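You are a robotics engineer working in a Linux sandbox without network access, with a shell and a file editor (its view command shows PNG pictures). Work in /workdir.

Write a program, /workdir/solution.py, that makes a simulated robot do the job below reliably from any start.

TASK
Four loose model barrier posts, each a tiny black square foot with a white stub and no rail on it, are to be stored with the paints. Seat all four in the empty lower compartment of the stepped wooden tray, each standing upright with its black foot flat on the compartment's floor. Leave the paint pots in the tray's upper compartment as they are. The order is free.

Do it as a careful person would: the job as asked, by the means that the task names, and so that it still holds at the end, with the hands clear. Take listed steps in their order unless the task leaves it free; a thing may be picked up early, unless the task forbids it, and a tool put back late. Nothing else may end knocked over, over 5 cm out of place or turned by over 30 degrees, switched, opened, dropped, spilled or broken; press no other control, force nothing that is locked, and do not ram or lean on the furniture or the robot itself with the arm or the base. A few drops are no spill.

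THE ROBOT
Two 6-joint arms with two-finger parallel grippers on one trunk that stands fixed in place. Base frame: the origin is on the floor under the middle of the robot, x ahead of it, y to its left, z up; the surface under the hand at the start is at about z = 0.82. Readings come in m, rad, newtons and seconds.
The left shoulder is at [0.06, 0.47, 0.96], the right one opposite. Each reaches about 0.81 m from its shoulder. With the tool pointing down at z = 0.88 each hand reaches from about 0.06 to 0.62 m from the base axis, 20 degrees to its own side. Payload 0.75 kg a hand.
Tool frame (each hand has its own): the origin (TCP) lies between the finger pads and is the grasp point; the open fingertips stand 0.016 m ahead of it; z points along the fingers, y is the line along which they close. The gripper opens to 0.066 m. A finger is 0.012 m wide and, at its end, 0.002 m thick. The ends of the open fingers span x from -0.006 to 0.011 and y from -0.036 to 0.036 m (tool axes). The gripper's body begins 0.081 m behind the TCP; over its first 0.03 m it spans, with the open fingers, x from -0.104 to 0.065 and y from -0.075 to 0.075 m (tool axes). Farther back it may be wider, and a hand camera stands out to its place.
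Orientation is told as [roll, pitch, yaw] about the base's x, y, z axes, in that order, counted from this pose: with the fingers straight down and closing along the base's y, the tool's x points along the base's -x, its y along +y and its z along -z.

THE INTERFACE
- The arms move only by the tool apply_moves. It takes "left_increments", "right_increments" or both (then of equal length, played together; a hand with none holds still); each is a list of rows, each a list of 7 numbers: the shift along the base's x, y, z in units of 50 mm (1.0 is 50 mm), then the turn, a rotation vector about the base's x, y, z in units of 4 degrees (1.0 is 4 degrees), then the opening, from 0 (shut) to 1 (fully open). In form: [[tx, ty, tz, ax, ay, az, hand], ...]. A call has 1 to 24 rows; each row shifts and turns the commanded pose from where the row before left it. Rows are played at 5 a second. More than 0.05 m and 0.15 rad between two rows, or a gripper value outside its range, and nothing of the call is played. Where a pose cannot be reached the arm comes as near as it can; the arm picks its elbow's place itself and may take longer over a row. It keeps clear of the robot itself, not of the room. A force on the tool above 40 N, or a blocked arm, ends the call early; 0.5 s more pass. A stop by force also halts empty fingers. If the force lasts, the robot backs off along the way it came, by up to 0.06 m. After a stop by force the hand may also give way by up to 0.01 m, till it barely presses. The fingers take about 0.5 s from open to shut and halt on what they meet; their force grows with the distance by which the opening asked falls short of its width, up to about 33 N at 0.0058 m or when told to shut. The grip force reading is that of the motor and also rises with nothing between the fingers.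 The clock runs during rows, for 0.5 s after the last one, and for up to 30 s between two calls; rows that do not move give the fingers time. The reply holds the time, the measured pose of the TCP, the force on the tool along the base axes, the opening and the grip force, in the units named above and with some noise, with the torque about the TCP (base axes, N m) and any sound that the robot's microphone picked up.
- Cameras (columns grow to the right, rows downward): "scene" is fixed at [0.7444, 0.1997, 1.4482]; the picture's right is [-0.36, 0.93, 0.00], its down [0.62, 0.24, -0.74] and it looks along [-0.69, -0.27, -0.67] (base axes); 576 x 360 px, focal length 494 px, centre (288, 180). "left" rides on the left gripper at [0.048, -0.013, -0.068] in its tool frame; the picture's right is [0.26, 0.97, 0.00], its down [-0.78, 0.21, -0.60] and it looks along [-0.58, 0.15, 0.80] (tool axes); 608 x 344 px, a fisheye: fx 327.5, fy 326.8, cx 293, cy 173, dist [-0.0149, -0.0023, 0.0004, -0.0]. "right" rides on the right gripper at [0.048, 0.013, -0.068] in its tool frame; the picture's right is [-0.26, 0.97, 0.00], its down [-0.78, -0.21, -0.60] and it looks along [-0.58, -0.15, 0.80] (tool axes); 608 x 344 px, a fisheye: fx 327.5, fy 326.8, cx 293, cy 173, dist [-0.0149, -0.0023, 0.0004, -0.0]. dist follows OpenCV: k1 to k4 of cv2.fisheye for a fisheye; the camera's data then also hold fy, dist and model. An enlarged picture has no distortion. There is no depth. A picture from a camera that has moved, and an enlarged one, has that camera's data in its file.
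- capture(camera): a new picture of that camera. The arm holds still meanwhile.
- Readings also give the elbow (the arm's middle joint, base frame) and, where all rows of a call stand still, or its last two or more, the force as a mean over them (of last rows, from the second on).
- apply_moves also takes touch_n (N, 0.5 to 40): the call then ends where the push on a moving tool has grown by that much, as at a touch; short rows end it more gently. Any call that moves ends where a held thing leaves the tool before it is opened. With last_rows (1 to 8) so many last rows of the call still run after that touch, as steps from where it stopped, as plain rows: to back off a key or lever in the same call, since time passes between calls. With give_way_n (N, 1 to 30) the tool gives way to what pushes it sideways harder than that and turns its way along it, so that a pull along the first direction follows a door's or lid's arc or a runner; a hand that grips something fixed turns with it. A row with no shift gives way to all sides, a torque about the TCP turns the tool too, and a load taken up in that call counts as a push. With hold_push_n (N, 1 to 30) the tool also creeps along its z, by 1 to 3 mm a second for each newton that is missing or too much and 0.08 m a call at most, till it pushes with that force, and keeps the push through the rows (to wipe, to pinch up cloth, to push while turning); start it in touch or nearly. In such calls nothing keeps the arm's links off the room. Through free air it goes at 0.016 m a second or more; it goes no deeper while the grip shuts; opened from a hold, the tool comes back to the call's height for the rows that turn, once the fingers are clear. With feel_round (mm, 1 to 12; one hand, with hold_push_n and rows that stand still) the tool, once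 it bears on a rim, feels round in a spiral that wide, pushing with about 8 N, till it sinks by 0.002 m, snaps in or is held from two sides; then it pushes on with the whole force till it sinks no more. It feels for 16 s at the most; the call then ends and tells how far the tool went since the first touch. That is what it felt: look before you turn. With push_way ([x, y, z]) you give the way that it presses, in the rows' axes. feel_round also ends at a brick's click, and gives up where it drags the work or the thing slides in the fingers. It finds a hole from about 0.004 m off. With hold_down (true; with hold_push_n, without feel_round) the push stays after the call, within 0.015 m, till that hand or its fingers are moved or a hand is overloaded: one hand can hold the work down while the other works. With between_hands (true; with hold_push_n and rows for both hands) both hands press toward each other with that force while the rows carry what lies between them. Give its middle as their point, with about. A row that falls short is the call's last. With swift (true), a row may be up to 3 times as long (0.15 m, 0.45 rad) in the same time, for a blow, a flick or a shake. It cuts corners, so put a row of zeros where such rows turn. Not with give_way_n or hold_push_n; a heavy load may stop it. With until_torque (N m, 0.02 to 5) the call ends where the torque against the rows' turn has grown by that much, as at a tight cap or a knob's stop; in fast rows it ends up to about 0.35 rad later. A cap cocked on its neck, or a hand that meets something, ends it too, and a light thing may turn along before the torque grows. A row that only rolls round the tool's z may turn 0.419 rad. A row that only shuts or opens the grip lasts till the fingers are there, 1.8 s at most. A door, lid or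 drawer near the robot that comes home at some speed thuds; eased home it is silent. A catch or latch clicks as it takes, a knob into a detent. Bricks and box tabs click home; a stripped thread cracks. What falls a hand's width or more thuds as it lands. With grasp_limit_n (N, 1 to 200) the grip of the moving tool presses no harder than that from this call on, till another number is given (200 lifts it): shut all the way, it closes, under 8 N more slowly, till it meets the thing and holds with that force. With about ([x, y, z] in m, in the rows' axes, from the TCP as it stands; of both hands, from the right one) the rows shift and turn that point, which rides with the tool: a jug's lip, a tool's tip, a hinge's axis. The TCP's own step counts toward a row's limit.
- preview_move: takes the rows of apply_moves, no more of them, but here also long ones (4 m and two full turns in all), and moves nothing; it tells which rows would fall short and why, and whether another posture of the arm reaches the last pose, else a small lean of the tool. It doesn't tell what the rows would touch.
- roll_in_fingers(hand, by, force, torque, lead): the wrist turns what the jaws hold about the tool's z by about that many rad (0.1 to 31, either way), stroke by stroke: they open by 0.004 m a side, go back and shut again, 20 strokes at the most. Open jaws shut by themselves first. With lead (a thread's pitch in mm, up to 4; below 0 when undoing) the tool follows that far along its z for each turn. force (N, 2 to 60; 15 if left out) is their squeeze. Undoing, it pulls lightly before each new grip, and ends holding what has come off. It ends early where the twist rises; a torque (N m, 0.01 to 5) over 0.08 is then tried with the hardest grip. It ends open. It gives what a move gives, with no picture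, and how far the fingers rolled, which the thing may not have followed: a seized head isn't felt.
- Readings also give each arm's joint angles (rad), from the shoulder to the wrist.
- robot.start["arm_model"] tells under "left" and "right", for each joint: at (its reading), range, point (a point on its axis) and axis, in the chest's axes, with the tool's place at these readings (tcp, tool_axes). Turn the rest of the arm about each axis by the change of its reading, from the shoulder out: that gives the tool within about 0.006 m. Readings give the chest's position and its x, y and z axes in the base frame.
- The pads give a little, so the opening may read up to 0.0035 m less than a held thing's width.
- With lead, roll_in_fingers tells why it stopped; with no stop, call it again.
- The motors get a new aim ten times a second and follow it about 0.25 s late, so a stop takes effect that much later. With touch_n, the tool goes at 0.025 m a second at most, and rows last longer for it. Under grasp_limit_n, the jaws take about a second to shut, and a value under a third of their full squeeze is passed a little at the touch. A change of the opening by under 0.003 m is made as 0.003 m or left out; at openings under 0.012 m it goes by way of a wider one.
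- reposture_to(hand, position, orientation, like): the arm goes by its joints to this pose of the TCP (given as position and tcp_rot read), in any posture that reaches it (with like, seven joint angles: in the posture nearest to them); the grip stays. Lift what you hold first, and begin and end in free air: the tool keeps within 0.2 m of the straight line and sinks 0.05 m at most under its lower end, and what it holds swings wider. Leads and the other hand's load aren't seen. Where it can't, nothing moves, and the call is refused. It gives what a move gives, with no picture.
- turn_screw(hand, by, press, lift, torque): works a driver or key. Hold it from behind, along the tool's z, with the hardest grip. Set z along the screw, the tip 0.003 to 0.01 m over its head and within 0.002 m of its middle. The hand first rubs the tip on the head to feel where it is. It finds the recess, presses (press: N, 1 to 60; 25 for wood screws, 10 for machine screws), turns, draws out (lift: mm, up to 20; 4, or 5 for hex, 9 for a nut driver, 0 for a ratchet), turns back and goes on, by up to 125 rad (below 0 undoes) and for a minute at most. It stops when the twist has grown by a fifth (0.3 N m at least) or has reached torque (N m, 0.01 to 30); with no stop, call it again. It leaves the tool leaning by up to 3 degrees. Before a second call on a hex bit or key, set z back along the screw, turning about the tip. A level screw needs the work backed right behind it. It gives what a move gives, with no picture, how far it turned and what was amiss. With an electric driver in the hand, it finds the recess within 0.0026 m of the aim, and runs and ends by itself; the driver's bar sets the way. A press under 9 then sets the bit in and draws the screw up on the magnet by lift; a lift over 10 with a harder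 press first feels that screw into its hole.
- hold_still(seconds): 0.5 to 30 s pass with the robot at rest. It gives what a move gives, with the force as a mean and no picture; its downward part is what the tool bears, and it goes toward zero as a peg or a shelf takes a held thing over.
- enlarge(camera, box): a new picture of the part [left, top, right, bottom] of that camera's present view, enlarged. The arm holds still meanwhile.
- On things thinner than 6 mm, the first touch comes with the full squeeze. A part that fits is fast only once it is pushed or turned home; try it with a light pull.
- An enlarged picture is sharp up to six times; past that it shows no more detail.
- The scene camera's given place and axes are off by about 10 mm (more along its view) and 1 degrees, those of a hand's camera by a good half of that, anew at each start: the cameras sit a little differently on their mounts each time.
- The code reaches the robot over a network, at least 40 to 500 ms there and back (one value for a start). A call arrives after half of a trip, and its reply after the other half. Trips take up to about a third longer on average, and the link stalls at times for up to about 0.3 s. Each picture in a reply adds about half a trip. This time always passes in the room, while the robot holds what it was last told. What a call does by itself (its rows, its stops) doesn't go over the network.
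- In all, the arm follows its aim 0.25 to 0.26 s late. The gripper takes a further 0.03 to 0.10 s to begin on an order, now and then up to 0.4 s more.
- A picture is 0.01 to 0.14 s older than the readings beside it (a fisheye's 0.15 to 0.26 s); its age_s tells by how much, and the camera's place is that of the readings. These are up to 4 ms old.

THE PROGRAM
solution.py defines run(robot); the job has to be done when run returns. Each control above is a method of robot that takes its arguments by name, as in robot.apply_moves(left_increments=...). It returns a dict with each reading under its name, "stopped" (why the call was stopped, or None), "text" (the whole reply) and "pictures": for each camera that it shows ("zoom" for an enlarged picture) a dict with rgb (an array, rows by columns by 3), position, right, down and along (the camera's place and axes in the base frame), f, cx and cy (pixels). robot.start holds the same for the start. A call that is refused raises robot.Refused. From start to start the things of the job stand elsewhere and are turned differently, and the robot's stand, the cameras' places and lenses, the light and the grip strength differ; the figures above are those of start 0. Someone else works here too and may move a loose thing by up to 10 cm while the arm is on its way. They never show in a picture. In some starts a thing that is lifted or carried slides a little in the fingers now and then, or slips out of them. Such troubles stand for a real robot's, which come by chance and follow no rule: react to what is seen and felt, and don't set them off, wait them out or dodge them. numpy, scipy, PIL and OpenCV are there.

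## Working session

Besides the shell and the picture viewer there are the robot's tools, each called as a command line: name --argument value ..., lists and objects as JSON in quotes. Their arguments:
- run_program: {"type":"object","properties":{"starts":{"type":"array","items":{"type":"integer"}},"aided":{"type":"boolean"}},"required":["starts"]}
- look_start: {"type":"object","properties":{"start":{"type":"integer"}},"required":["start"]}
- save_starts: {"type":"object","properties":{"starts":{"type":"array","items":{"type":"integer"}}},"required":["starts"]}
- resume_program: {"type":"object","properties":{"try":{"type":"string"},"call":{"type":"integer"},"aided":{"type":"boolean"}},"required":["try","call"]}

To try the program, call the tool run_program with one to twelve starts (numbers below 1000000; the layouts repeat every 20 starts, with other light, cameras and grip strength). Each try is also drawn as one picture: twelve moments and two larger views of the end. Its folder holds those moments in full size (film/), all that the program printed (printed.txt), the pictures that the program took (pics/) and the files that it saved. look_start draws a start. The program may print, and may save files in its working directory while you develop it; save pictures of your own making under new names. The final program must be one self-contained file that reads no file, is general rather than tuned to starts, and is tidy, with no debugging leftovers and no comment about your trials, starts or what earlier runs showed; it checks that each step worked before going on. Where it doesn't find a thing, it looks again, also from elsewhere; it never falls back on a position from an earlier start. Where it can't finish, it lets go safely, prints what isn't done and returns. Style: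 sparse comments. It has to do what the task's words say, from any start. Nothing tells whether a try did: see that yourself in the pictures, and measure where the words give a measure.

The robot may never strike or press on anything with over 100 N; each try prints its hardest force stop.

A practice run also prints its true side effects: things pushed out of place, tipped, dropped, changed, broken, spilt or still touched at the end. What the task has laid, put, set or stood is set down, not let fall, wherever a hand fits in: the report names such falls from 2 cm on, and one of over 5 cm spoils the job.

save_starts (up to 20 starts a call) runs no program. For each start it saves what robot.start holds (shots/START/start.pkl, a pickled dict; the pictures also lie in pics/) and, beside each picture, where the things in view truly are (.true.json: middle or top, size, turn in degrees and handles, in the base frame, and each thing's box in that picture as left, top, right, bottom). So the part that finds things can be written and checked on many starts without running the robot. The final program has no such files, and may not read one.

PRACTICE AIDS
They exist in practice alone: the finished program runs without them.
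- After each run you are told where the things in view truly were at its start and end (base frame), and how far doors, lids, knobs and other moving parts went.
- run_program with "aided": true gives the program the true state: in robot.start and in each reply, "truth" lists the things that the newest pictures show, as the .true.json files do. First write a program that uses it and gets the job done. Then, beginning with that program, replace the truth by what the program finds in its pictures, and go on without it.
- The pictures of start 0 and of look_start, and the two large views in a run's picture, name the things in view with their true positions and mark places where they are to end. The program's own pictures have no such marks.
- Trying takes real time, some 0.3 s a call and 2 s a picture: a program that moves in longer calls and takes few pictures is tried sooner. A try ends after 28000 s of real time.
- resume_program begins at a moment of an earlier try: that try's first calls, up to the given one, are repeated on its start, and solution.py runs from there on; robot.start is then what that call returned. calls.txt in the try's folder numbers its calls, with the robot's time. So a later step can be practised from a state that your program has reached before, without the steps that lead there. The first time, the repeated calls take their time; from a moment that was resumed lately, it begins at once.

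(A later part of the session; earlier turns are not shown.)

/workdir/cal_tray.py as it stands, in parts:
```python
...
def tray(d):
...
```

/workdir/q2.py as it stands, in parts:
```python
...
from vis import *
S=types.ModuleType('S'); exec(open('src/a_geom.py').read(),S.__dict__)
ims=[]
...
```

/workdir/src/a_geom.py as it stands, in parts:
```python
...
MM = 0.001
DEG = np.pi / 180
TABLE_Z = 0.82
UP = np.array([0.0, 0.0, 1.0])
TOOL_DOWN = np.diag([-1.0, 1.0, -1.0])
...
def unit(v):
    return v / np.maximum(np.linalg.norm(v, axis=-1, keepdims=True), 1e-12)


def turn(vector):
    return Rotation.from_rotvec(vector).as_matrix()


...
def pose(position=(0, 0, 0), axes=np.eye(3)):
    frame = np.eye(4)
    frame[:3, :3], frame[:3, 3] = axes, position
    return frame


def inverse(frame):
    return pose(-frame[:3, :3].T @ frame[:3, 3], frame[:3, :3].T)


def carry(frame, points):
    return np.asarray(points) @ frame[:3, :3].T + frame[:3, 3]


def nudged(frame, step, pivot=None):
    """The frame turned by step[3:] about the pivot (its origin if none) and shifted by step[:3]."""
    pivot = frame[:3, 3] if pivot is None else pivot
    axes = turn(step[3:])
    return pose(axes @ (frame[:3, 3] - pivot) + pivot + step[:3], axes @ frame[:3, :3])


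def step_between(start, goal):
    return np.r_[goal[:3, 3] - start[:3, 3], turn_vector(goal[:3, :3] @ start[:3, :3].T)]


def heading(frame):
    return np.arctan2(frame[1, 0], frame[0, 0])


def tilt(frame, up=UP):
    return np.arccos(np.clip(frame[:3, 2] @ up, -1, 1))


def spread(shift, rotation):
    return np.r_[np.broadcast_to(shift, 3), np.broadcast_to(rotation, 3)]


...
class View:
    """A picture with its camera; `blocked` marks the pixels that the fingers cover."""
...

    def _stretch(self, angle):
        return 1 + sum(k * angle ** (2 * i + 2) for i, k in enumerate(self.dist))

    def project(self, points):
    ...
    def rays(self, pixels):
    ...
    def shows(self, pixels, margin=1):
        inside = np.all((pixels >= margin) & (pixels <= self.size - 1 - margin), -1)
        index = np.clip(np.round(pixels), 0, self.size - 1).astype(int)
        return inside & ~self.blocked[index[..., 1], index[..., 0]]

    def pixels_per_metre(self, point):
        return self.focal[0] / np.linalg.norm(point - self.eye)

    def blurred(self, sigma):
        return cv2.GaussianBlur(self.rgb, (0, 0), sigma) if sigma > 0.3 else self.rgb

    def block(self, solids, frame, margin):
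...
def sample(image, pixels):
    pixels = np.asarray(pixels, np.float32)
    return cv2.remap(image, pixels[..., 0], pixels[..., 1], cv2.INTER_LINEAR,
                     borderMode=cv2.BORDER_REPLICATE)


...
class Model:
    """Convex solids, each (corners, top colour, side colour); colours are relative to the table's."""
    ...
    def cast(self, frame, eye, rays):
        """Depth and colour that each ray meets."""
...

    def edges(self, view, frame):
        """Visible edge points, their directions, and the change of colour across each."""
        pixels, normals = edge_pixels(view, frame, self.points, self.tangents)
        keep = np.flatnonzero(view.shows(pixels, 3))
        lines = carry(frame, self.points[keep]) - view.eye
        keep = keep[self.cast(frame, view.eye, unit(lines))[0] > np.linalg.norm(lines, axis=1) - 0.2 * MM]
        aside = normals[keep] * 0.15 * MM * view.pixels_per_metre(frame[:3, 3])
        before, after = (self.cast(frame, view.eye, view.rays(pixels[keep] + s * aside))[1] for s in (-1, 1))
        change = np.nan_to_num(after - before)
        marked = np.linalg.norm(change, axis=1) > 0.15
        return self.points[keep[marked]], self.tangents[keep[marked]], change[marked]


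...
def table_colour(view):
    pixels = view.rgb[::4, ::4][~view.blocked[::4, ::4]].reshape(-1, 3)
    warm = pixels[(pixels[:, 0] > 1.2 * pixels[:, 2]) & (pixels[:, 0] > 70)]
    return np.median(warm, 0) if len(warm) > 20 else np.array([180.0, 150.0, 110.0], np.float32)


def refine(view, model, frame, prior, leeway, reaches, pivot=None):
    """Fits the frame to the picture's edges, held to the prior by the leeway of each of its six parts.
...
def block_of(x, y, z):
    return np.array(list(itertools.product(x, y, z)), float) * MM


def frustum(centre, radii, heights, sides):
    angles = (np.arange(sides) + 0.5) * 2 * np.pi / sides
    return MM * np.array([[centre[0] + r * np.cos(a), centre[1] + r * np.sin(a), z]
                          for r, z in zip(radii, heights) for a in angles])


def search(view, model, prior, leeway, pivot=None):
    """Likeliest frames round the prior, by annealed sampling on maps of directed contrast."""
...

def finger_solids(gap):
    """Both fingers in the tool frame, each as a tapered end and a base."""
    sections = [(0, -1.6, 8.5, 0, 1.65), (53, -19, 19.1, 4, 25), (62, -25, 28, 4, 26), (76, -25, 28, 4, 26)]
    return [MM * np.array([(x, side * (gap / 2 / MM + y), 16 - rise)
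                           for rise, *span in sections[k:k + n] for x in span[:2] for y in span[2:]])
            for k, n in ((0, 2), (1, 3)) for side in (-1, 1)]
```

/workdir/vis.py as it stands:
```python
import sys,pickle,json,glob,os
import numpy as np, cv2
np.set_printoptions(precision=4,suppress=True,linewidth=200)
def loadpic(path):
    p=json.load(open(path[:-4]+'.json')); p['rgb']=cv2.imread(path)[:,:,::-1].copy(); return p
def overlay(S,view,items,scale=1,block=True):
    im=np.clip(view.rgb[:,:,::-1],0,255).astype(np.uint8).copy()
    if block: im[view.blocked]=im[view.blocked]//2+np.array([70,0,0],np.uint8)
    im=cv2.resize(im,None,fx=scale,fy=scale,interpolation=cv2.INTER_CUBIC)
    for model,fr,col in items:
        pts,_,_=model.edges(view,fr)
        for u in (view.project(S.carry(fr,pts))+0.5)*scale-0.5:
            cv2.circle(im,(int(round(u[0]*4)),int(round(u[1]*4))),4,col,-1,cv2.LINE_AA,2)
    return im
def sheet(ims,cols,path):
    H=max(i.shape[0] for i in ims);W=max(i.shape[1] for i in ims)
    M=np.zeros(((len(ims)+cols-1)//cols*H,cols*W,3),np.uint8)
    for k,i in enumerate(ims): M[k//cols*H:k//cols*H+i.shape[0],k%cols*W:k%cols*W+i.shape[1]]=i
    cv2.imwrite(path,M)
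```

View /workdir/pics/q3.png

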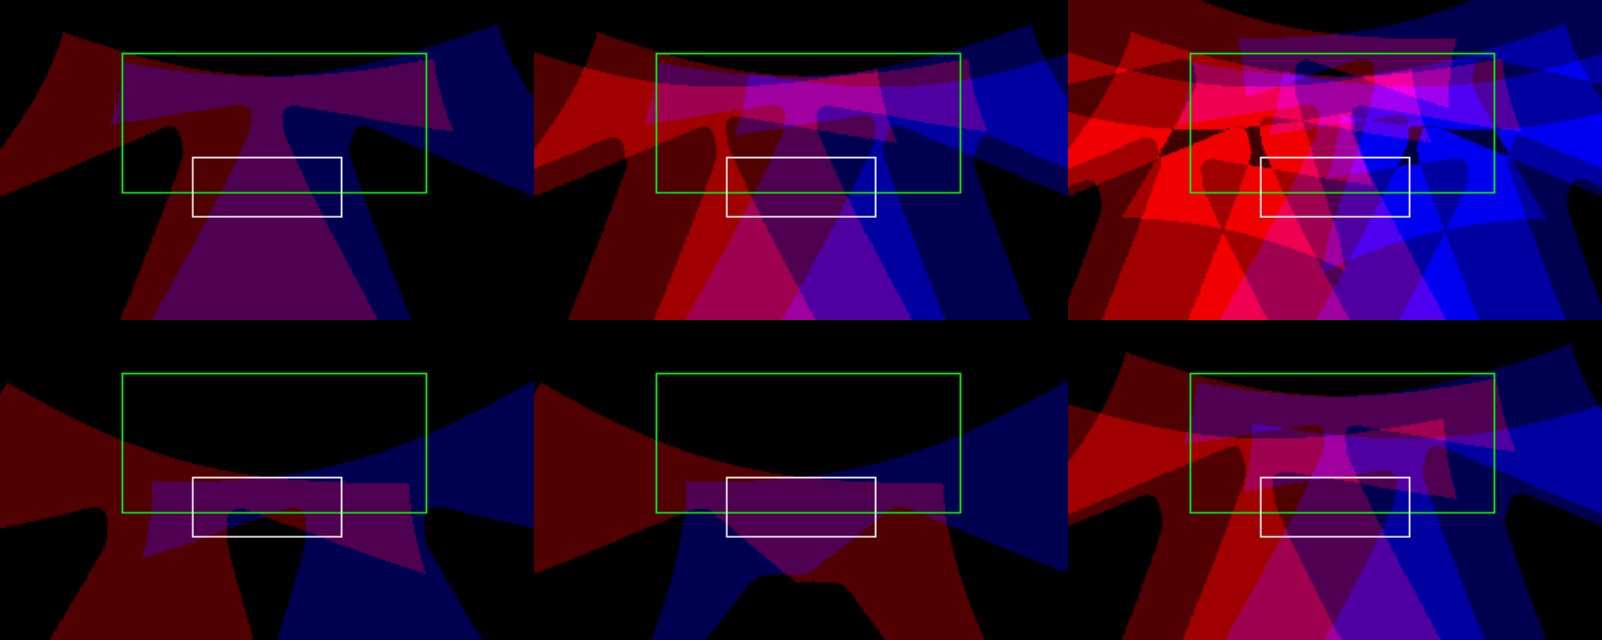

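```bash
cd /workdir && python3 - <<'EOF'
import re
g=open('src/a_geom.py').read()
g=g.replace('''    def _stretch(self, angle):''','''    def place(self, camera):
        self.eye, self.axes = camera[:3, 3], camera[:3, :3].T

    def _stretch(self, angle):''')
g=g.replace('''    def edges(self, view, frame):''','''    def distance(self, frame, points, far=20 * MM):
        """A lower bound of the distance from the solids to the nearest of the points."""
        local = carry(inverse(frame), points)
        local = local[np.all((local > self.corners.min(0) - far) & (local < self.corners.max(0) + far), 1)]
        return min((local @ planes[:, :3].T + planes[:, 3]).max(1).min(initial=far) for planes, _ in self.solids)

    def edges(self, view, frame):''')
g=g.replace('''def finger_solids(gap):''','''def fit(view, model, prior, leeway, reaches, sure, pivot=None):
    """The best fit round the prior, as `refine` gives it; searches unless the first share is sure."""
    best = refine(view, model, prior, prior, leeway, reaches, pivot)
    if best[1] < sure:
        others = [refine(view, model, start, prior, leeway, reaches, pivot)
                  for start in search(view, model, prior, leeway, pivot)]
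        best = max([best] + others, key=lambda other: other[1])
    return best


def finger_solids(gap):''')
open('src/a_geom.py','w').write(g)
EOF
cat > src/b_find.py <<'EOF'


def finger_model(gap):
    dark = (0.2, 0.17, 0.1)
    model = Model([(corners, dark, dark) for corners in finger_solids(gap)[:2]], 0.8 * MM)
    near_tip = model.points[:, 2] > -6 * MM
    model.points, model.tangents = model.points[near_tip], model.tangents[near_tip]
    return model


def hand_model(gap):
    body = [block_of((41, 65), (-24, 24), (-135, -69)), block_of((-115, 65), (-27, 27), (-135, -91)),
            block_of((-38, 29), (-75, 75), (-135, -80))]
    return Model([(corners, UP, UP) for corners in finger_solids(gap) + body], 5 * MM)


def post_solids():
    """Origin under the foot; y runs along the web of the stub."""
    plate, white = ((0.08, 0.15, 0.3), (0.12, 0.12, 0.08)), ((0.95, 1.15, 1.55), (0.7, 0.78, 1.0))
    rivet, stub = (0.8, 0.9, 1.15), (3.2, 18.6)
    solids = [(frustum((0, 0), (13.79, 11.86), (0, 3.2), 4), *plate),
              (block_of((-0.8, 0.8), (-4.6, 4.6), stub), *white)]
    solids += [(block_of((-2.9, 2.9), (4.6 * s, 5.64 * s), stub), *white) for s in (-1, 1)]
    return solids + [(frustum(at, (1.4, 0.8), (3.2, 4.2), 8), rivet, rivet)
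                     for at in itertools.product((-6.3, 6.3), repeat=2)]


def tray_solids():
    """Origin under the middle; x leads from the lower compartment to the pots. The floor comes first."""
    wood, unknown = ((1.03, 1.0, 0.85), (0.75, 0.62, 0.38)), (np.nan,) * 3
    inner = (-135.2, 135.2)
    solids = [(block_of((-55, 0.5), inner, (0, 4.1)), (0.95, 0.92, 0.78), wood[1]),
              (block_of((-55, -51.2), inner, (4.1, 15.4)), *wood),
              (block_of((0.5, 4.2), inner, (4.1, 49)), *wood),
              (block_of((4.2, 51.2), inner, (0, 40)), wood[1], wood[1]),
              (block_of((51.2, 55), inner, (0, 64.7)), *wood)]
    for s in (-1, 1):
        solids += [(block_of((-55, 0.5), (135.2 * s, 139 * s), (0, 24.6)), *wood),
                   (block_of((0.5, 55), (135.2 * s, 139 * s), (0, 64.7)), *wood)]
    for centre in LIDS / MM:
        solids += [(frustum(centre, (17, 17), (40, 82), 12), unknown, unknown),
                   (frustum(centre, (16, 16), (82, centre[2]), 16), (0.2, 0.26, 0.4), (0.13, 0.13, 0.13))]
    return solids


LIDS = MM * np.array([(27.5, y, 93) for y in (-104, -52, 0, 52, 104)])
POST, TRAY = Model(post_solids(), 1 * MM), Model(tray_solids(), 4 * MM)
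POST_MIDDLE = np.array([0, 0, 7 * MM])
FLOOR_Z = 4.1 * MM
HALF_TURN = pose(axes=turn(UP * np.pi))
LYING = [turn(np.array(lean) * DEG) for lean in ((102.5, 0, 0), (0, 110.2, 0))]
AREA = ((0.12, 0.72), (-0.5, 0.5))


# ---------------------------------------------------------------- finding things

def level_map(view, z, cell):
    """The picture laid out on the level z: its colours, where it is seen, and the cells' places."""
    grid = np.stack(np.meshgrid(*(np.arange(*span, cell) for span in AREA), [z], indexing="ij"), -1)[:, :, 0]
    pixels = view.project(grid)
    return sample(view.rgb / table_colour(view), pixels), view.shows(pixels), grid


def peaks_of(score, window, least):
    cells = np.argwhere((score == maximum_filter(score, window)) & (score > least))
    return sorted(map(tuple, cells), key=lambda cell: -score[cell])


def fit_tray(view, prior, leeway):
    """The tray's frame near the prior with the share of its edges found; (None, 0) if it is not there."""
    frame, share, found = fit(view, TRAY, prior, leeway, (8, 5, 3, 2.5), 0.8, view.eye)
    return (frame, share) if share > 0.5 and found > 70 else (None, 0)


def find_tray(view):
    """Looks for the row of dark lids, then fits the whole tray there."""
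    cell = 2 * MM
    colours, seen, grid = level_map(view, TABLE_Z + LIDS[0, 2], cell)
    dark = np.where(seen, np.clip((0.55 - colours[..., 0]) / 0.25, 0, 1), 0.3).astype(np.float32)
    spots = cv2.GaussianBlur(dark, (0, 0), 8 * MM / cell) - cv2.GaussianBlur(dark, (0, 0), 20 * MM / cell)
    yaws = np.arange(-60, 61, 3) * DEG
    cells = np.stack(np.meshgrid(*map(np.arange, spots.shape), indexing="ij")[::-1], -1)
    scores = []
    for yaw in yaws:
        along = np.array([np.cos(yaw), -np.sin(yaw)]) * 26 * MM / cell
        scores.append(sum(sample(spots, cells + k * along) * (-0.8 if k % 2 else 1) for k in range(-5, 6)))
    fits = [(None, 0)]
    for k, row, column in peaks_of(np.array(scores), (9, 15, 15), 0.1)[:4]:
        axes = turn(UP * yaws[k])
        fits.append(fit_tray(view, pose(grid[row, column] - axes @ LIDS[2], axes), spread(12 * MM, 3 * DEG)))
    return max(fits, key=lambda found: found[1])


def post_spots(view):
    """Places on the table that look like a small dark and white thing on a plain ground, best first."""
    cell = 1.5 * MM
    colours, seen, grid = level_map(view, TABLE_Z + POST_MIDDLE[2], cell)
    colours[~seen] = 1
    ground = cv2.medianBlur(np.clip(colours * 120, 0, 255).astype(np.uint8), 41) / np.float32(120)
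    odd = np.clip(np.abs(colours - ground).sum(2) / 0.8, 0, 1)
    odd = np.maximum(odd, np.clip((colours[..., 2] - colours[..., 0]) / 0.25, 0, 1) * (ground[..., 0] > 0.6))
    blob = cv2.GaussianBlur(odd, (0, 0), 7 * MM / cell) - cv2.GaussianBlur(odd, (0, 0), 16 * MM / cell)
    near = np.ones((17, 17), np.uint8)
    dark = cv2.erode(colours[..., 0], near) < 0.45
    white = cv2.dilate(np.where(colours[..., 2] > 1.12 * colours[..., 0], colours[..., 2], 0), near) > 0.7
    return [grid[at] - POST_MIDDLE for at in peaks_of(np.where(seen, blob, 0), 15, 0.17) if dark[at] and white[at]]


def resting(axes, point):
    """The frame of a post with these axes that rests with its middle over the point."""
    return pose(point - np.r_[(axes @ POST_MIDDLE)[:2], (POST.corners @ axes[2]).min()], axes)


def settled(post, level):
    """The nearest frame in which the post rests on level ground, or None if it leans on something."""
    ups = [UP] + [axes[2] * flip for axes in LYING for flip in ((1, 1, 1), (-1, -1, 1))] + [-UP]
    up = max((post[:3, :3] @ up for up in ups), key=lambda up: up[2])
    if up[2] < np.cos(10 * DEG):
        return None
    return resting(turn(np.cross(up, UP)) @ post[:3, :3], np.r_[carry(post, POST_MIDDLE)[:2], level])


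def facing(view, point, size, cell):
    """An undistorted cut of the view round the point, in colours relative to the table's."""
    along = unit(point - view.eye)
    right = unit(np.cross(view.axes[1], along))
    cut = View(dict(rgb=np.zeros((size, size, 3)), position=view.eye, right=right, down=np.cross(along, right),
                    along=along, f=np.linalg.norm(point - view.eye) / cell, cx=size / 2, cy=size / 2))
    cut.grid = cut.rays(np.stack(np.meshgrid(np.arange(size), np.arange(size)), -1))
    pixels = view.project(view.eye + cut.grid)
    cut.rgb = sample(view.blurred(0.4 * cell * view.pixels_per_metre(point)), pixels) / table_colour(view)
    cut.rgb[~view.shows(pixels)] = 1
    return cut


def match_post(view, point, radius, attitudes):
    """The post, resting near the point in one of the attitudes, that best matches the picture: (frame, likeness)."""
    cell, size = 0.6 * MM, 60
    middle = point + POST_MIDDLE
    wide, small = facing(view, middle, size + 2 * int(radius / cell) + 10, cell), facing(view, middle, size, cell)
    blur = max(0.8, 0.6 / (cell * view.pixels_per_metre(point)))
    best = (None, -1.0)
    for axes in attitudes:
        frame = resting(axes, point)
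        drawn = POST.cast(frame, view.eye, small.grid.reshape(-1, 3))[1].reshape(size, size, 3)
        drawn = cv2.GaussianBlur(drawn.astype(np.float32), (0, 0), blur)
        for side in (size - 6, size, size + 6):
            scores = cv2.matchTemplate(wide.rgb, cv2.resize(drawn, (side, side)), cv2.TM_CCOEFF_NORMED)
            _, likeness, _, corner = cv2.minMaxLoc(scores)
            if likeness > best[1]:
                ray = wide.rays(np.array(corner) + (side - 1) / 2)
                found = view.eye + ray * np.linalg.norm(middle - view.eye) * size / side
                best = (pose(found - middle) @ frame, likeness)
    return best


def fit_post(view, start, leeway, sure=0.0):
    """The post's frame from its edges in a close picture, with the share found; (None, 0) if it is not there."""
    reaches = np.maximum(np.array([2.0, 1.4, 1.0, 0.7, 0.5, 0.4]) * MM * view.pixels_per_metre(start[:3, 3]), 2.5)
    frame, share, found = fit(view, POST, start, leeway, reaches, sure, carry(start, POST_MIDDLE))
    return (frame, share) if share > 0.55 and found > 60 else (None, 0)


def find_post(view, point, radius):
    """The frame of a post that stands or lies near the point, or None."""
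    standing = [turn(UP * yaw * DEG) for yaw in range(0, 180, 10)]
    lying = [turn(UP * yaw * DEG) @ axes for axes in LYING for yaw in range(0, 360, 15)]
    best = (None, 0)
    for attitudes in (standing, lying):
        start, likeness = match_post(view, point, radius, attitudes)
        if likeness > 0.5:
            best = max(best, fit_post(view, start, spread(10 * MM, 6 * DEG)), key=lambda found: found[1])
        if best[1] > 0.7:
            break
    return best[0]
EOF
cat > src/c_arm.py <<'EOF'


# ---------------------------------------------------------------- arms

TIP = np.array([3.5, 0, 16]) * MM


class Trouble(Exception):
    """A step did not work out."""


def tool_pose(position, yaw=0.0, lean=0.0):
    """Fingers down, turned by yaw, their tips swung ahead by lean."""
    return pose(position, turn(UP * yaw) @ turn([0, -lean, 0]) @ TOOL_DOWN)


def raised(frame, height):
    return pose(UP * height) @ frame


class Arm:
    """One arm with its camera. Its poses are true ones: the readings plus the error last seen."""

    JOINTS = [0, 1, 3, 4, 5, 6]
    PLAY = np.array([3.0, 18.0, 8.0, 3.0, 4.0, 3.0]) * 1e-3  # how far each joint trails its command
    WRIST = np.array([0, 0, -0.2])
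    REACH = 0.59  # from shoulder to wrist
    OPEN = 0.066

    def __init__(self, robot, name):
        self.robot, self.name = robot, name
        self.side = 1 if name == "left" else -1
        model = robot.start["arm_model"][name]
        chest = pose(robot.start["chest position"], np.array(robot.start["chest axes"]).T)
        self.home, self.limits = (np.array(model[key])[self.JOINTS] for key in ("at", "range"))
        self.points = carry(chest, np.array(model["point"])[self.JOINTS])
        self.axes = unit(np.array(model["axis"])[self.JOINTS]) @ chest[:3, :3].T
        self.rest = chest @ pose(model["tcp"], Rotation.from_matrix(np.array(model["tool_axes"]).T).as_matrix())
        self.lead, self.error = np.zeros(6), np.zeros(6)
        self.opening = 1.0
        self.read(robot.start)
        self.lens = View(robot.start["pictures"][name])
        self.told_mount = self.mount = inverse(self.reading) @ pose(self.lens.eye, self.lens.axes.T)
        self.calibrated = False

    def read(self, reply):
        axes = Rotation.from_euler("xyz", reply[self.name + "_tcp_rot"]).as_matrix() @ TOOL_DOWN
        self.reading = pose(reply[self.name + "_position"], axes)
        self.gap = reply[self.name + "_finger_gap"]

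    @property
    def tool(self):
        return nudged(self.reading, self.error)

    def to_wrist(self, tool):
        return carry(nudged(tool, -self.error), self.WRIST) - self.points[1]

    def within_reach(self, tool):
        offset = self.to_wrist(tool)
        excess = max(0, np.hypot(*offset[:2]) - np.sqrt(self.REACH ** 2 - offset[2] ** 2))
        return pose(-excess * unit(offset * [1, 1, 0])) @ tool

    def forward(self, joints):
        """The tool's reading at these joint angles, and the Jacobian."""
        frame, axes, points = np.eye(4), [], []
        for axis, point, rotation in zip(self.axes, self.points, turn(self.axes * (joints - self.home)[:, None])):
            axes.append(frame[:3, :3] @ axis)
            points.append(carry(frame, point))
            frame = frame @ pose(point - rotation @ point, rotation)
        frame = frame @ self.rest
        return frame, np.c_[np.cross(axes, frame[:3, 3] - np.array(points)), axes].T

    def solve(self, reading, joints):
        for _ in range(40):
            frame, jacobian = self.forward(joints)
            error = step_between(frame, reading)
            if np.abs(error).max() < 1e-5:
                return joints
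            change = np.linalg.solve(jacobian.T @ jacobian + 1e-5 * np.eye(6), jacobian.T @ error)
            joints = joints + change * min(1, 0.4 / np.abs(change).max())
        raise Trouble(f"the {self.name} arm cannot reach")

    def posture(self, tool):
        reading, joints = nudged(tool, -self.error), self.home.copy()
        now, wanted = self.points[4] - self.points[1], self.to_wrist(tool)
        joints[0] += self.axes[0, 2] * (np.arctan2(wanted[1], wanted[0]) - np.arctan2(now[1], now[0]))
        frame, jacobian = self.forward(joints)
        joints[5] += jacobian[3:, 5] @ frame[:3, 2] * heading(inverse(frame) @ reading)
        return (self.solve(reading, joints) + np.pi) % (2 * np.pi) - np.pi

    def reaches(self, tool):
        try:
            joints = self.posture(tool)
        except Trouble:
            return False
        return bool(np.all((joints > self.limits[:, 0] + 0.15) & (joints < self.limits[:, 1] - 0.15)))

    def course(self, start, goal, stride):
        """Joint angles along the straight line; the hand turns as it would in a move by the joints."""
        first, last = self.posture(start), self.posture(goal)
        shift = goal[:3, 3] - start[:3, 3]
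        count = int(np.ceil(max(np.linalg.norm(shift) / stride, np.abs(last - first).max() / (5 * stride), 1)))
        for share in np.arange(1, count + 1) / count:
            blend = first + share * (last - first)
            yield self.solve(pose(start[:3, 3] - self.error[:3] + share * shift, self.forward(blend)[0][:3, :3]), blend)

    def play(self, rows, **options):
        """Plays rows of (shift, turn); the opening asked for goes with each."""
        for first in range(0, len(rows), 24):
            batch = [[*map(float, np.r_[row[:3] / 0.05, row[3:] / (4 * DEG)]), self.opening]
                     for row in rows[first:first + 24]]
            reply = self.robot.apply_moves(**{self.name + "_increments": batch}, **options)
            self.read(reply)
            if reply["stopped"]:
                self.lead = np.zeros(6)
                raise Trouble(f"the {self.name} arm was stopped: {reply['stopped']}")

    def move(self, *goals, stride=0.025):
        """Straight lines through the goals, with each joint's friction taken up as it reverses."""
        joints, lead = self.posture(self.tool), self.lead
        command, rows = self.forward(joints + lead)[0], []
        for start, goal in zip((self.tool,) + goals, goals):
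            for following in self.course(start, goal, stride):
                lead = np.clip(lead + 20 * (following - joints), -self.PLAY, self.PLAY)
                joints, aim = following, self.forward(following + lead)[0]
                row, command = step_between(command, aim), aim
                parts = int(np.ceil(max(np.linalg.norm(row[:3]) / 0.045, np.linalg.norm(row[3:]) / 0.14, 1)))
                rows += [row / parts] * parts
        self.play(rows + [np.zeros(6)])
        self.lead = np.clip(joints + lead - self.posture(self.tool), -self.PLAY, self.PLAY)

    def set_gap(self, gap, **options):
        if abs(gap / self.OPEN - self.opening) > 0.01:
            self.opening = gap / self.OPEN
            self.play([np.zeros(6)] * 3, **options)

    def look(self, point=None, radius=0.03, masked=True):
        """The whole picture, or an enlargement round a point."""
        if point is None:
            picture = self.robot.capture(camera=self.name)["pictures"][self.name]
        else:
            self.lens.place(self.tool @ self.mount)
            half = np.clip(radius * self.lens.pixels_per_metre(point), 40, 165)
            middle = np.clip(self.lens.project(point), half, self.lens.size - half)
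            box = [int(v) for v in np.r_[middle - half, middle + half]]
            picture = self.robot.enlarge(camera=self.name, box=box)["pictures"]["zoom"]
        view = View(picture)
        self.reading = pose(view.eye, view.axes.T) @ inverse(self.told_mount)
        view.place(self.tool @ self.mount)
        if masked:
            view.block(finger_solids(self.gap), self.tool, 0.008 if self.calibrated else 0.06)
        return view

    def correct(self, view, seen, true):
        """Learns the readings' error from a thing whose true frame is known."""
        self.error = step_between(self.reading, true @ inverse(seen) @ self.tool)
        view.place(self.tool @ self.mount)

    def calibrate(self):
        """Finds where the camera really sits from the open fingertips in its picture."""
        view = self.look(carry(self.tool, TIP), 0.046, masked=False)
        seen, share, _ = fit(view, finger_model(self.gap), self.tool, spread(5 * MM, 0.4 * DEG),
                             (12, 8, 5, 3, 3), 0.95, carry(self.tool, TIP))
        if share > 0.75:
            self.mount, self.calibrated = inverse(seen) @ self.tool @ self.mount, True
EOF
cat > src/d_plan.py <<'EOF'


# ---------------------------------------------------------------- planning

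JAWS = 26 * MM
HOVER = 35 * MM
CARRY = 32 * MM
HAND = hand_model(JAWS)
WALLS, STUB_AND_FOOT = Model(tray_solids()[1:], 5 * MM), Model(post_solids()[:4], 3 * MM)
PLATFORM = Model([(block_of((-100, 165), (-600, 600), (800, 830)), UP, UP)], 50 * MM)


def clearance(tool, obstacles, held=None):
    """How near the hand, and the post that it holds, come to the obstacles; and its body to the table."""
    parts = [(HAND, tool)] + ([] if held is None else [(STUB_AND_FOOT, tool @ held)])
    gaps = [carry(tool, HAND.corners[HAND.corners[:, 2] < 0])[:, 2].min() - TABLE_Z]
    for (part, here), (thing, there) in itertools.product(parts, obstacles):
        gaps += [thing.distance(there, carry(here, part.points)), part.distance(here, carry(there, thing.points))]
    return min(gaps)


def stretch_cost(arm, tool):
    if np.linalg.norm(arm.to_wrist(raised(tool, CARRY))) > arm.REACH:
        return np.inf
    return (max(0, np.linalg.norm(arm.to_wrist(tool)) - 0.54) / 0.03) ** 2


def crowding_cost(arm, tool, obstacles, held=None):
    gap = clearance(tool, obstacles, held)
    return (max(0, 14 * MM - gap) / (4 * MM)) ** 2 if gap > 2 * MM and arm.reaches(tool) else np.inf


def cheapest(options, further_cost):
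    """The (cost, option) with the least total; the further cost is worked out only where it could matter."""
    best = (np.inf, None)
    for cost, option in sorted(options, key=lambda entry: entry[0]):
        if cost >= best[0]:
            break
        best = min(best, (cost + further_cost(option), option), key=lambda entry: entry[0])
    return best


def grasps(post):
    """Tool poses that take the post by its stub, each with a cost."""
    for quarter, lean in itertools.product(range(4), np.arange(-84, 85, 6) * DEG):
        axes = post[:3, :3] @ tool_pose((0, 0, 0), quarter * np.pi / 2, lean)[:3, :3]
        if abs(axes[2, 1]) > 0.4 or -axes[2, 2] < np.cos(45 * DEG):
            continue
        tip = carry(post, (0, 0, 13 * MM)) + 3 * MM * axes[:, 2]
        tip[2] = max(tip[2], carry(post, POST.corners)[:, 2].min() + 1.2 * MM + 5 * MM * abs(axes[2, 0]))
        habit = ((lean - 16 * DEG) / (16 * DEG)) ** 2 if tilt(post) < 20 * DEG else 0
        yield habit + 3 * (quarter % 2), pose(tip - axes @ TIP, axes)


def plan_release(arm, held, tray, obstacles):
    """Where to set the held post down, as (cost, its frame in the tray's).

    A post that cannot go into the compartment in this grip is stood on the table before the tray.
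    """
    closing = held[1, :3] * [1, 1, 0]
    square = turn(UP * (np.pi / 2 - np.arctan2(closing[1], closing[0])))
    options = []
    for y, yaw in itertools.product(np.linspace(-110, 110, 21) * MM, np.arange(-40, 41, 20) * DEG):
        axes, turning = turn(UP * yaw), (yaw / (45 * DEG)) ** 2
        options.append((turning + (0.11 - arm.side * y) / 0.06, pose((-27 * MM, y, FLOOR_Z), axes @ square)))
        spot = np.array([-0.12, y, 0])
        for rock in np.arange(-30, 31, 10) * DEG:
            cost = 25 + turning + abs(carry(tray, spot)[1]) / 0.03 + (rock / (10 * DEG)) ** 2
            options.append((cost, resting(axes @ turn([0, rock, 0]) @ square, spot)))
    options = [(cost + stretch_cost(arm, tray @ spot @ inverse(held)), spot) for cost, spot in options]
    return cheapest(options, lambda spot: crowding_cost(arm, tray @ spot @ inverse(held), obstacles, held))


def plan_grasp(arms, post, tray, obstacles):
    """The best way to take the post, as (cost, (arm, the post's frame in the tool's))."""
    def further_cost(option):
        arm, held = option
        cost = crowding_cost(arm, post @ inverse(held), obstacles)
        return cost + plan_release(arm, held, tray, obstacles)[0] if cost < np.inf else cost

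    return cheapest([(cost + stretch_cost(arm, tool), (arm, inverse(tool) @ post))
                     for cost, tool in grasps(post) for arm in arms], further_cost)
EOF
cat > lib.py <<'EOF'
import types,os
from vis import *
def load(*files):
    S=types.ModuleType('S'); exec(compile(''.join(open('/workdir/src/'+x).read() for x in files or sorted(os.listdir('/workdir/src')) if x.endswith('.py')),'all','exec'),S.__dict__); return S
def truth(s,root='shots'):
    posts={};tray=None
    for c in ['scene','left','right']:
        for t in json.load(open(f'{root}/{s}/pics/000_{c}.true.json'))['things']:
            if t['name']=='barrier post': posts[tuple(t['centre'])]=t['yaw']
            if t['name']=='paint rack front row': tray=np.array(t['top'])+[0.0255,0,-0.004]
    return posts,tray
EOF
cat > t_plan.py <<'EOF'
from lib import *
import time
S=load(); globals().update({k:v for k,v in S.__dict__.items() if not k.startswith('__')})
for s in map(int,sys.argv[1:]) if len(sys.argv)>1 else range(20):
    class R: start=pickle.load(open(f'shots/{s}/start.pkl','rb'))
    arms=[Arm(R,n) for n in('left','right')]
    ps,tr=truth(s); tray=pose(np.r_[tr[:2],.82].round(2))
    posts=[pose((p[0],p[1],.82),turn(UP*y*DEG)) for p,y in ps.items()]
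    print(s,tray[:2,3],len(posts))
    todo=list(range(len(posts)))
    for step in range(8):
        if not todo: break
        t0=time.time()
        obs=lambda k:[(WALLS,tray),(PLATFORM,np.eye(4))]+[(STUB_AND_FOOT,p) for j,p in enumerate(posts) if j!=k]
        plans={k:plan_grasp(arms,posts[k],tray,obs(k)) for k in todo}
        k=min(plans,key=lambda k:plans[k][0]); c,o=plans[k]
        if o is None: print('   NONE',[posts[k][:2,3] for k in todo]); break
        arm,held=o; tool=posts[k]@inverse(held); c2,spot=plan_release(arm,held,tray,obs(k)); t2=tray@spot@inverse(held)
        print(f'   {posts[k][:2,3].round(2)} {arm.name:5} cost {c:.1f}/{c2:.1f} narrow {abs(held[1,0])>.7:d} lean {np.degrees(np.arcsin(held[0,2])):.0f} yaw {np.degrees(np.arctan2(-tool[0,1],tool[1,1])):.0f} clr {clearance(tool,obs(k))*1e3:.0f} r {np.linalg.norm(arm.to_wrist(tool)):.3f} -> {(spot[:2,3]*1e3).round()} yaw {np.degrees(np.arctan2(-t2[0,1],t2[1,1])):.0f} clr {clearance(t2,obs(k),held)*1e3:.0f} r {np.linalg.norm(arm.to_wrist(t2)):.3f}  {time.time()-t0:.1f}s')
        posts[k]=tray@spot
        if spot[0,3]>-.06: todo.remove(k)
EOF
time python3 t_plan.py 0 1 2 3
```

```text
0 [0.4 0. ] 4
   [ 0.21 -0.06] left  cost 0.5/0.4 narrow 0 lean -12 yaw -53 clr 18 r 0.518 -> [-27.  88.] yaw -0 clr 13 r 0.477  8.3s
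   [ 0.28 -0.13] right cost 0.5/0.4 narrow 0 lean -12 yaw -88 clr 18 r 0.444 -> [-27. -88.] yaw -0 clr 13 r 0.477  8.5s
   [ 0.26 -0.09] right cost 1.2/1.1 narrow 0 lean -12 yaw 57 clr 20 r 0.396 -> [-27. -44.] yaw -0 clr 13 r 0.513  9.4s
   [0.35 0.17] left  cost 4.2/1.1 narrow 1 lean -12 yaw -77 clr 19 r 0.389 -> [-27.  44.] yaw -0 clr 13 r 0.513  6.9s
1 [0.5 0. ] 4
   [0.31 0.04] right cost 0.5/0.4 narrow 0 lean -12 yaw 25 clr 20 r 0.539 -> [-27. -88.] yaw -0 clr 13 r 0.540  4.2s
   [0.38 0.2 ] left  cost 0.5/0.4 narrow 0 lean -12 yaw -87 clr 20 r 0.403 -> [-27.  88.] yaw 0 clr 13 r 0.540  5.3s
   [ 0.4  -0.18] right cost 1.6/1.6 narrow 0 lean -18 yaw 71 clr 20 r 0.401 -> [-27. -44.] yaw 0 clr 12 r 0.558  4.5s
   [ 0.34 -0.12] right cost 4.3/4.1 narrow 0 lean -24 yaw 63 clr 20 r 0.372 -> [-27.   0.] yaw -0 clr 11 r 0.579  6.3s
2 [0.4 0. ] 4
   [0.3  0.05] left  cost 0.5/0.4 narrow 0 lean -12 yaw 39 clr 20 r 0.495 -> [-27.  88.] yaw -0 clr 13 r 0.477  5.5s
   [ 0.31 -0.08] right cost 0.5/0.4 narrow 0 lean -12 yaw -23 clr 20 r 0.465 -> [-27. -88.] yaw 0 clr 13 r 0.477  4.5s
   [0.22 0.03] left  cost 1.2/1.1 narrow 0 lean -12 yaw 163 clr 20 r 0.500 -> [-27.  44.] yaw 0 clr 13 r 0.513  6.7s
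   [ 0.26 -0.24] right cost 1.2/1.1 narrow 0 lean -12 yaw 59 clr 20 r 0.277 -> [-27. -44.] yaw 0 clr 13 r 0.513  1.5s
3 [0.45 0.05] 4
   [0.33 0.13] left  cost 0.5/0.4 narrow 0 lean -12 yaw 180 clr 14 r 0.462 -> [-27.  88.] yaw 0 clr 13 r 0.471  4.2s
   [ 0.34 -0.15] right cost 0.5/0.4 narrow 0 lean -12 yaw -28 clr 20 r 0.429 -> [-27. -88.] yaw -0 clr 13 r 0.546  6.0s
   [0.32 0.09] left  cost 1.2/1.1 narrow 0 lean -12 yaw 50 clr 20 r 0.477 -> [-27.  44.] yaw 0 clr 13 r 0.503  7.2s
   [ 0.29 -0.05] right cost 2.2/2.2 narrow 0 lean -18 yaw 39 clr 20 r 0.430 -> [-27. -44.] yaw -0 clr 12 r 0.569  6.2s
real	1m36.438s
user	1m36.084s
sys	0m0.172s
```

```bash
cd /workdir && python3 - <<'EOF'
p=open('src/d_plan.py').read()
a=p.index('def stretch_cost'); b=p.index('def cheapest')
p=p[:a]+'''def pose_cost(arm, tool, obstacles, held=None):
    """Grows as the arm stretches and as the hand comes near things; infinite where it cannot go."""
    if np.linalg.norm(arm.to_wrist(raised(tool, CARRY))) > arm.REACH:
        return np.inf
    gap = clearance(tool, obstacles, held)
    if gap < 2 * MM or not arm.reaches(tool):
        return np.inf
    stretch = max(0, np.linalg.norm(arm.to_wrist(tool)) - 0.54) / 0.03
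    return stretch ** 2 + (max(0, 13 * MM - gap) / (4 * MM)) ** 2


'''+p[b:]
a=p.index('def plan_release')
p=p[:a]+'''def plan_release(arm, held, tray, obstacles):
    """Where to set the held post down, as (cost, its frame in the tray's).

    A post that cannot go into the compartment in this grip is stood on the table before the tray,
    if need be on an edge of its foot, from which it rocks upright.
    """
    square = turn(UP * (np.pi / 2 - np.arctan2(held[1, 1], held[1, 0])))
    options = []
    for yaw in np.arange(-40, 41, 20) * DEG:
        axes, turning = turn(UP * yaw), (yaw / (45 * DEG)) ** 2
        options += [(turning + (0.11 - arm.side * y) / 0.06, pose((-27 * MM, y, FLOOR_Z), axes @ square))
                    for y in np.linspace(-110, 110, 23) * MM]
        options += [(25 + turning + abs(y + tray[1, 3]) / 0.03 + (rock / (10 * DEG)) ** 2,
                     resting(axes @ turn([0, rock, 0]) @ square, np.array([-0.12, y, 0])))
                    for y in np.linspace(-0.15, 0.15, 7) for rock in np.arange(-30, 31, 10) * DEG]
    return cheapest(options, lambda spot: pose_cost(arm, tray @ spot @ inverse(held), obstacles, held))


def plan_grasp(arms, post, tray, obstacles):
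    """The best way to take the post, as (cost, (arm, the post's frame in the tool's))."""
    options = [(cost + pose_cost(arm, tool, obstacles), (arm, inverse(tool) @ post))
               for cost, tool in grasps(post) for arm in arms]
    return cheapest(options, lambda option: plan_release(*option, tray, obstacles)[0])
'''
p=p.replace('''        if abs(axes[2, 1]) > 0.4 or -axes[2, 2] < np.cos(45 * DEG):
            continue''','''        if abs(axes[2, 1]) > 0.4 or -axes[2, 2] < np.cos(45 * DEG):
            continue''')
open('src/d_plan.py','w').write(p)
EOF
(python3 t_plan.py 4 5 6 7 8 9 10 11 > /tmp/a.txt &  python3 t_plan.py 12 13 14 15 16 17 18 19 > /tmp/b.txt; wait); cat /tmp/a.txt /tmp/b.txt | awk '/^[0-9]/ || $0 ~ /NONE/ {print; next} {split($0,a,"cost "); if (a[2]+0>2.5) print}'
```

```text
4 [0.4 0. ] 4
   [0.32 0.04] right cost 3.2/1.2 narrow 0 lean -12 yaw 89 clr 7 r 0.537 -> [-27. -40.] yaw -0 clr 13 r 0.516  4.3s
5 [0.45 0.  ] 4
6 [0.45 0.05] 4
7 [0.5 0. ] 4
8 [0.45 0.  ] 4
9 [0.5 0. ] 4
10 [0.45 0.  ] 4
11 [0.5 0. ] 4
12 [ 0.4  -0.05] 4
13 [0.45 0.  ] 4
14 [0.5 0. ] 4
15 [0.5  0.05] 4
16 [0.4  0.05] 4
17 [0.45 0.05] 4
18 [0.5 0. ] 4
   [ 0.35 -0.1 ] left  cost 2.8/1.6 narrow 0 lean -30 yaw -30 clr 20 r 0.560 -> [-27.  50.] yaw 0 clr 10 r 0.525  5.6s
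19 [ 0.5  -0.05] 4
   [ 0.44 -0.22] right cost 5.3/3.8 narrow 0 lean -24 yaw -11 clr 9 r 0.403 -> [-27.  40.] yaw -0 clr 11 r 0.571  9.0s
```

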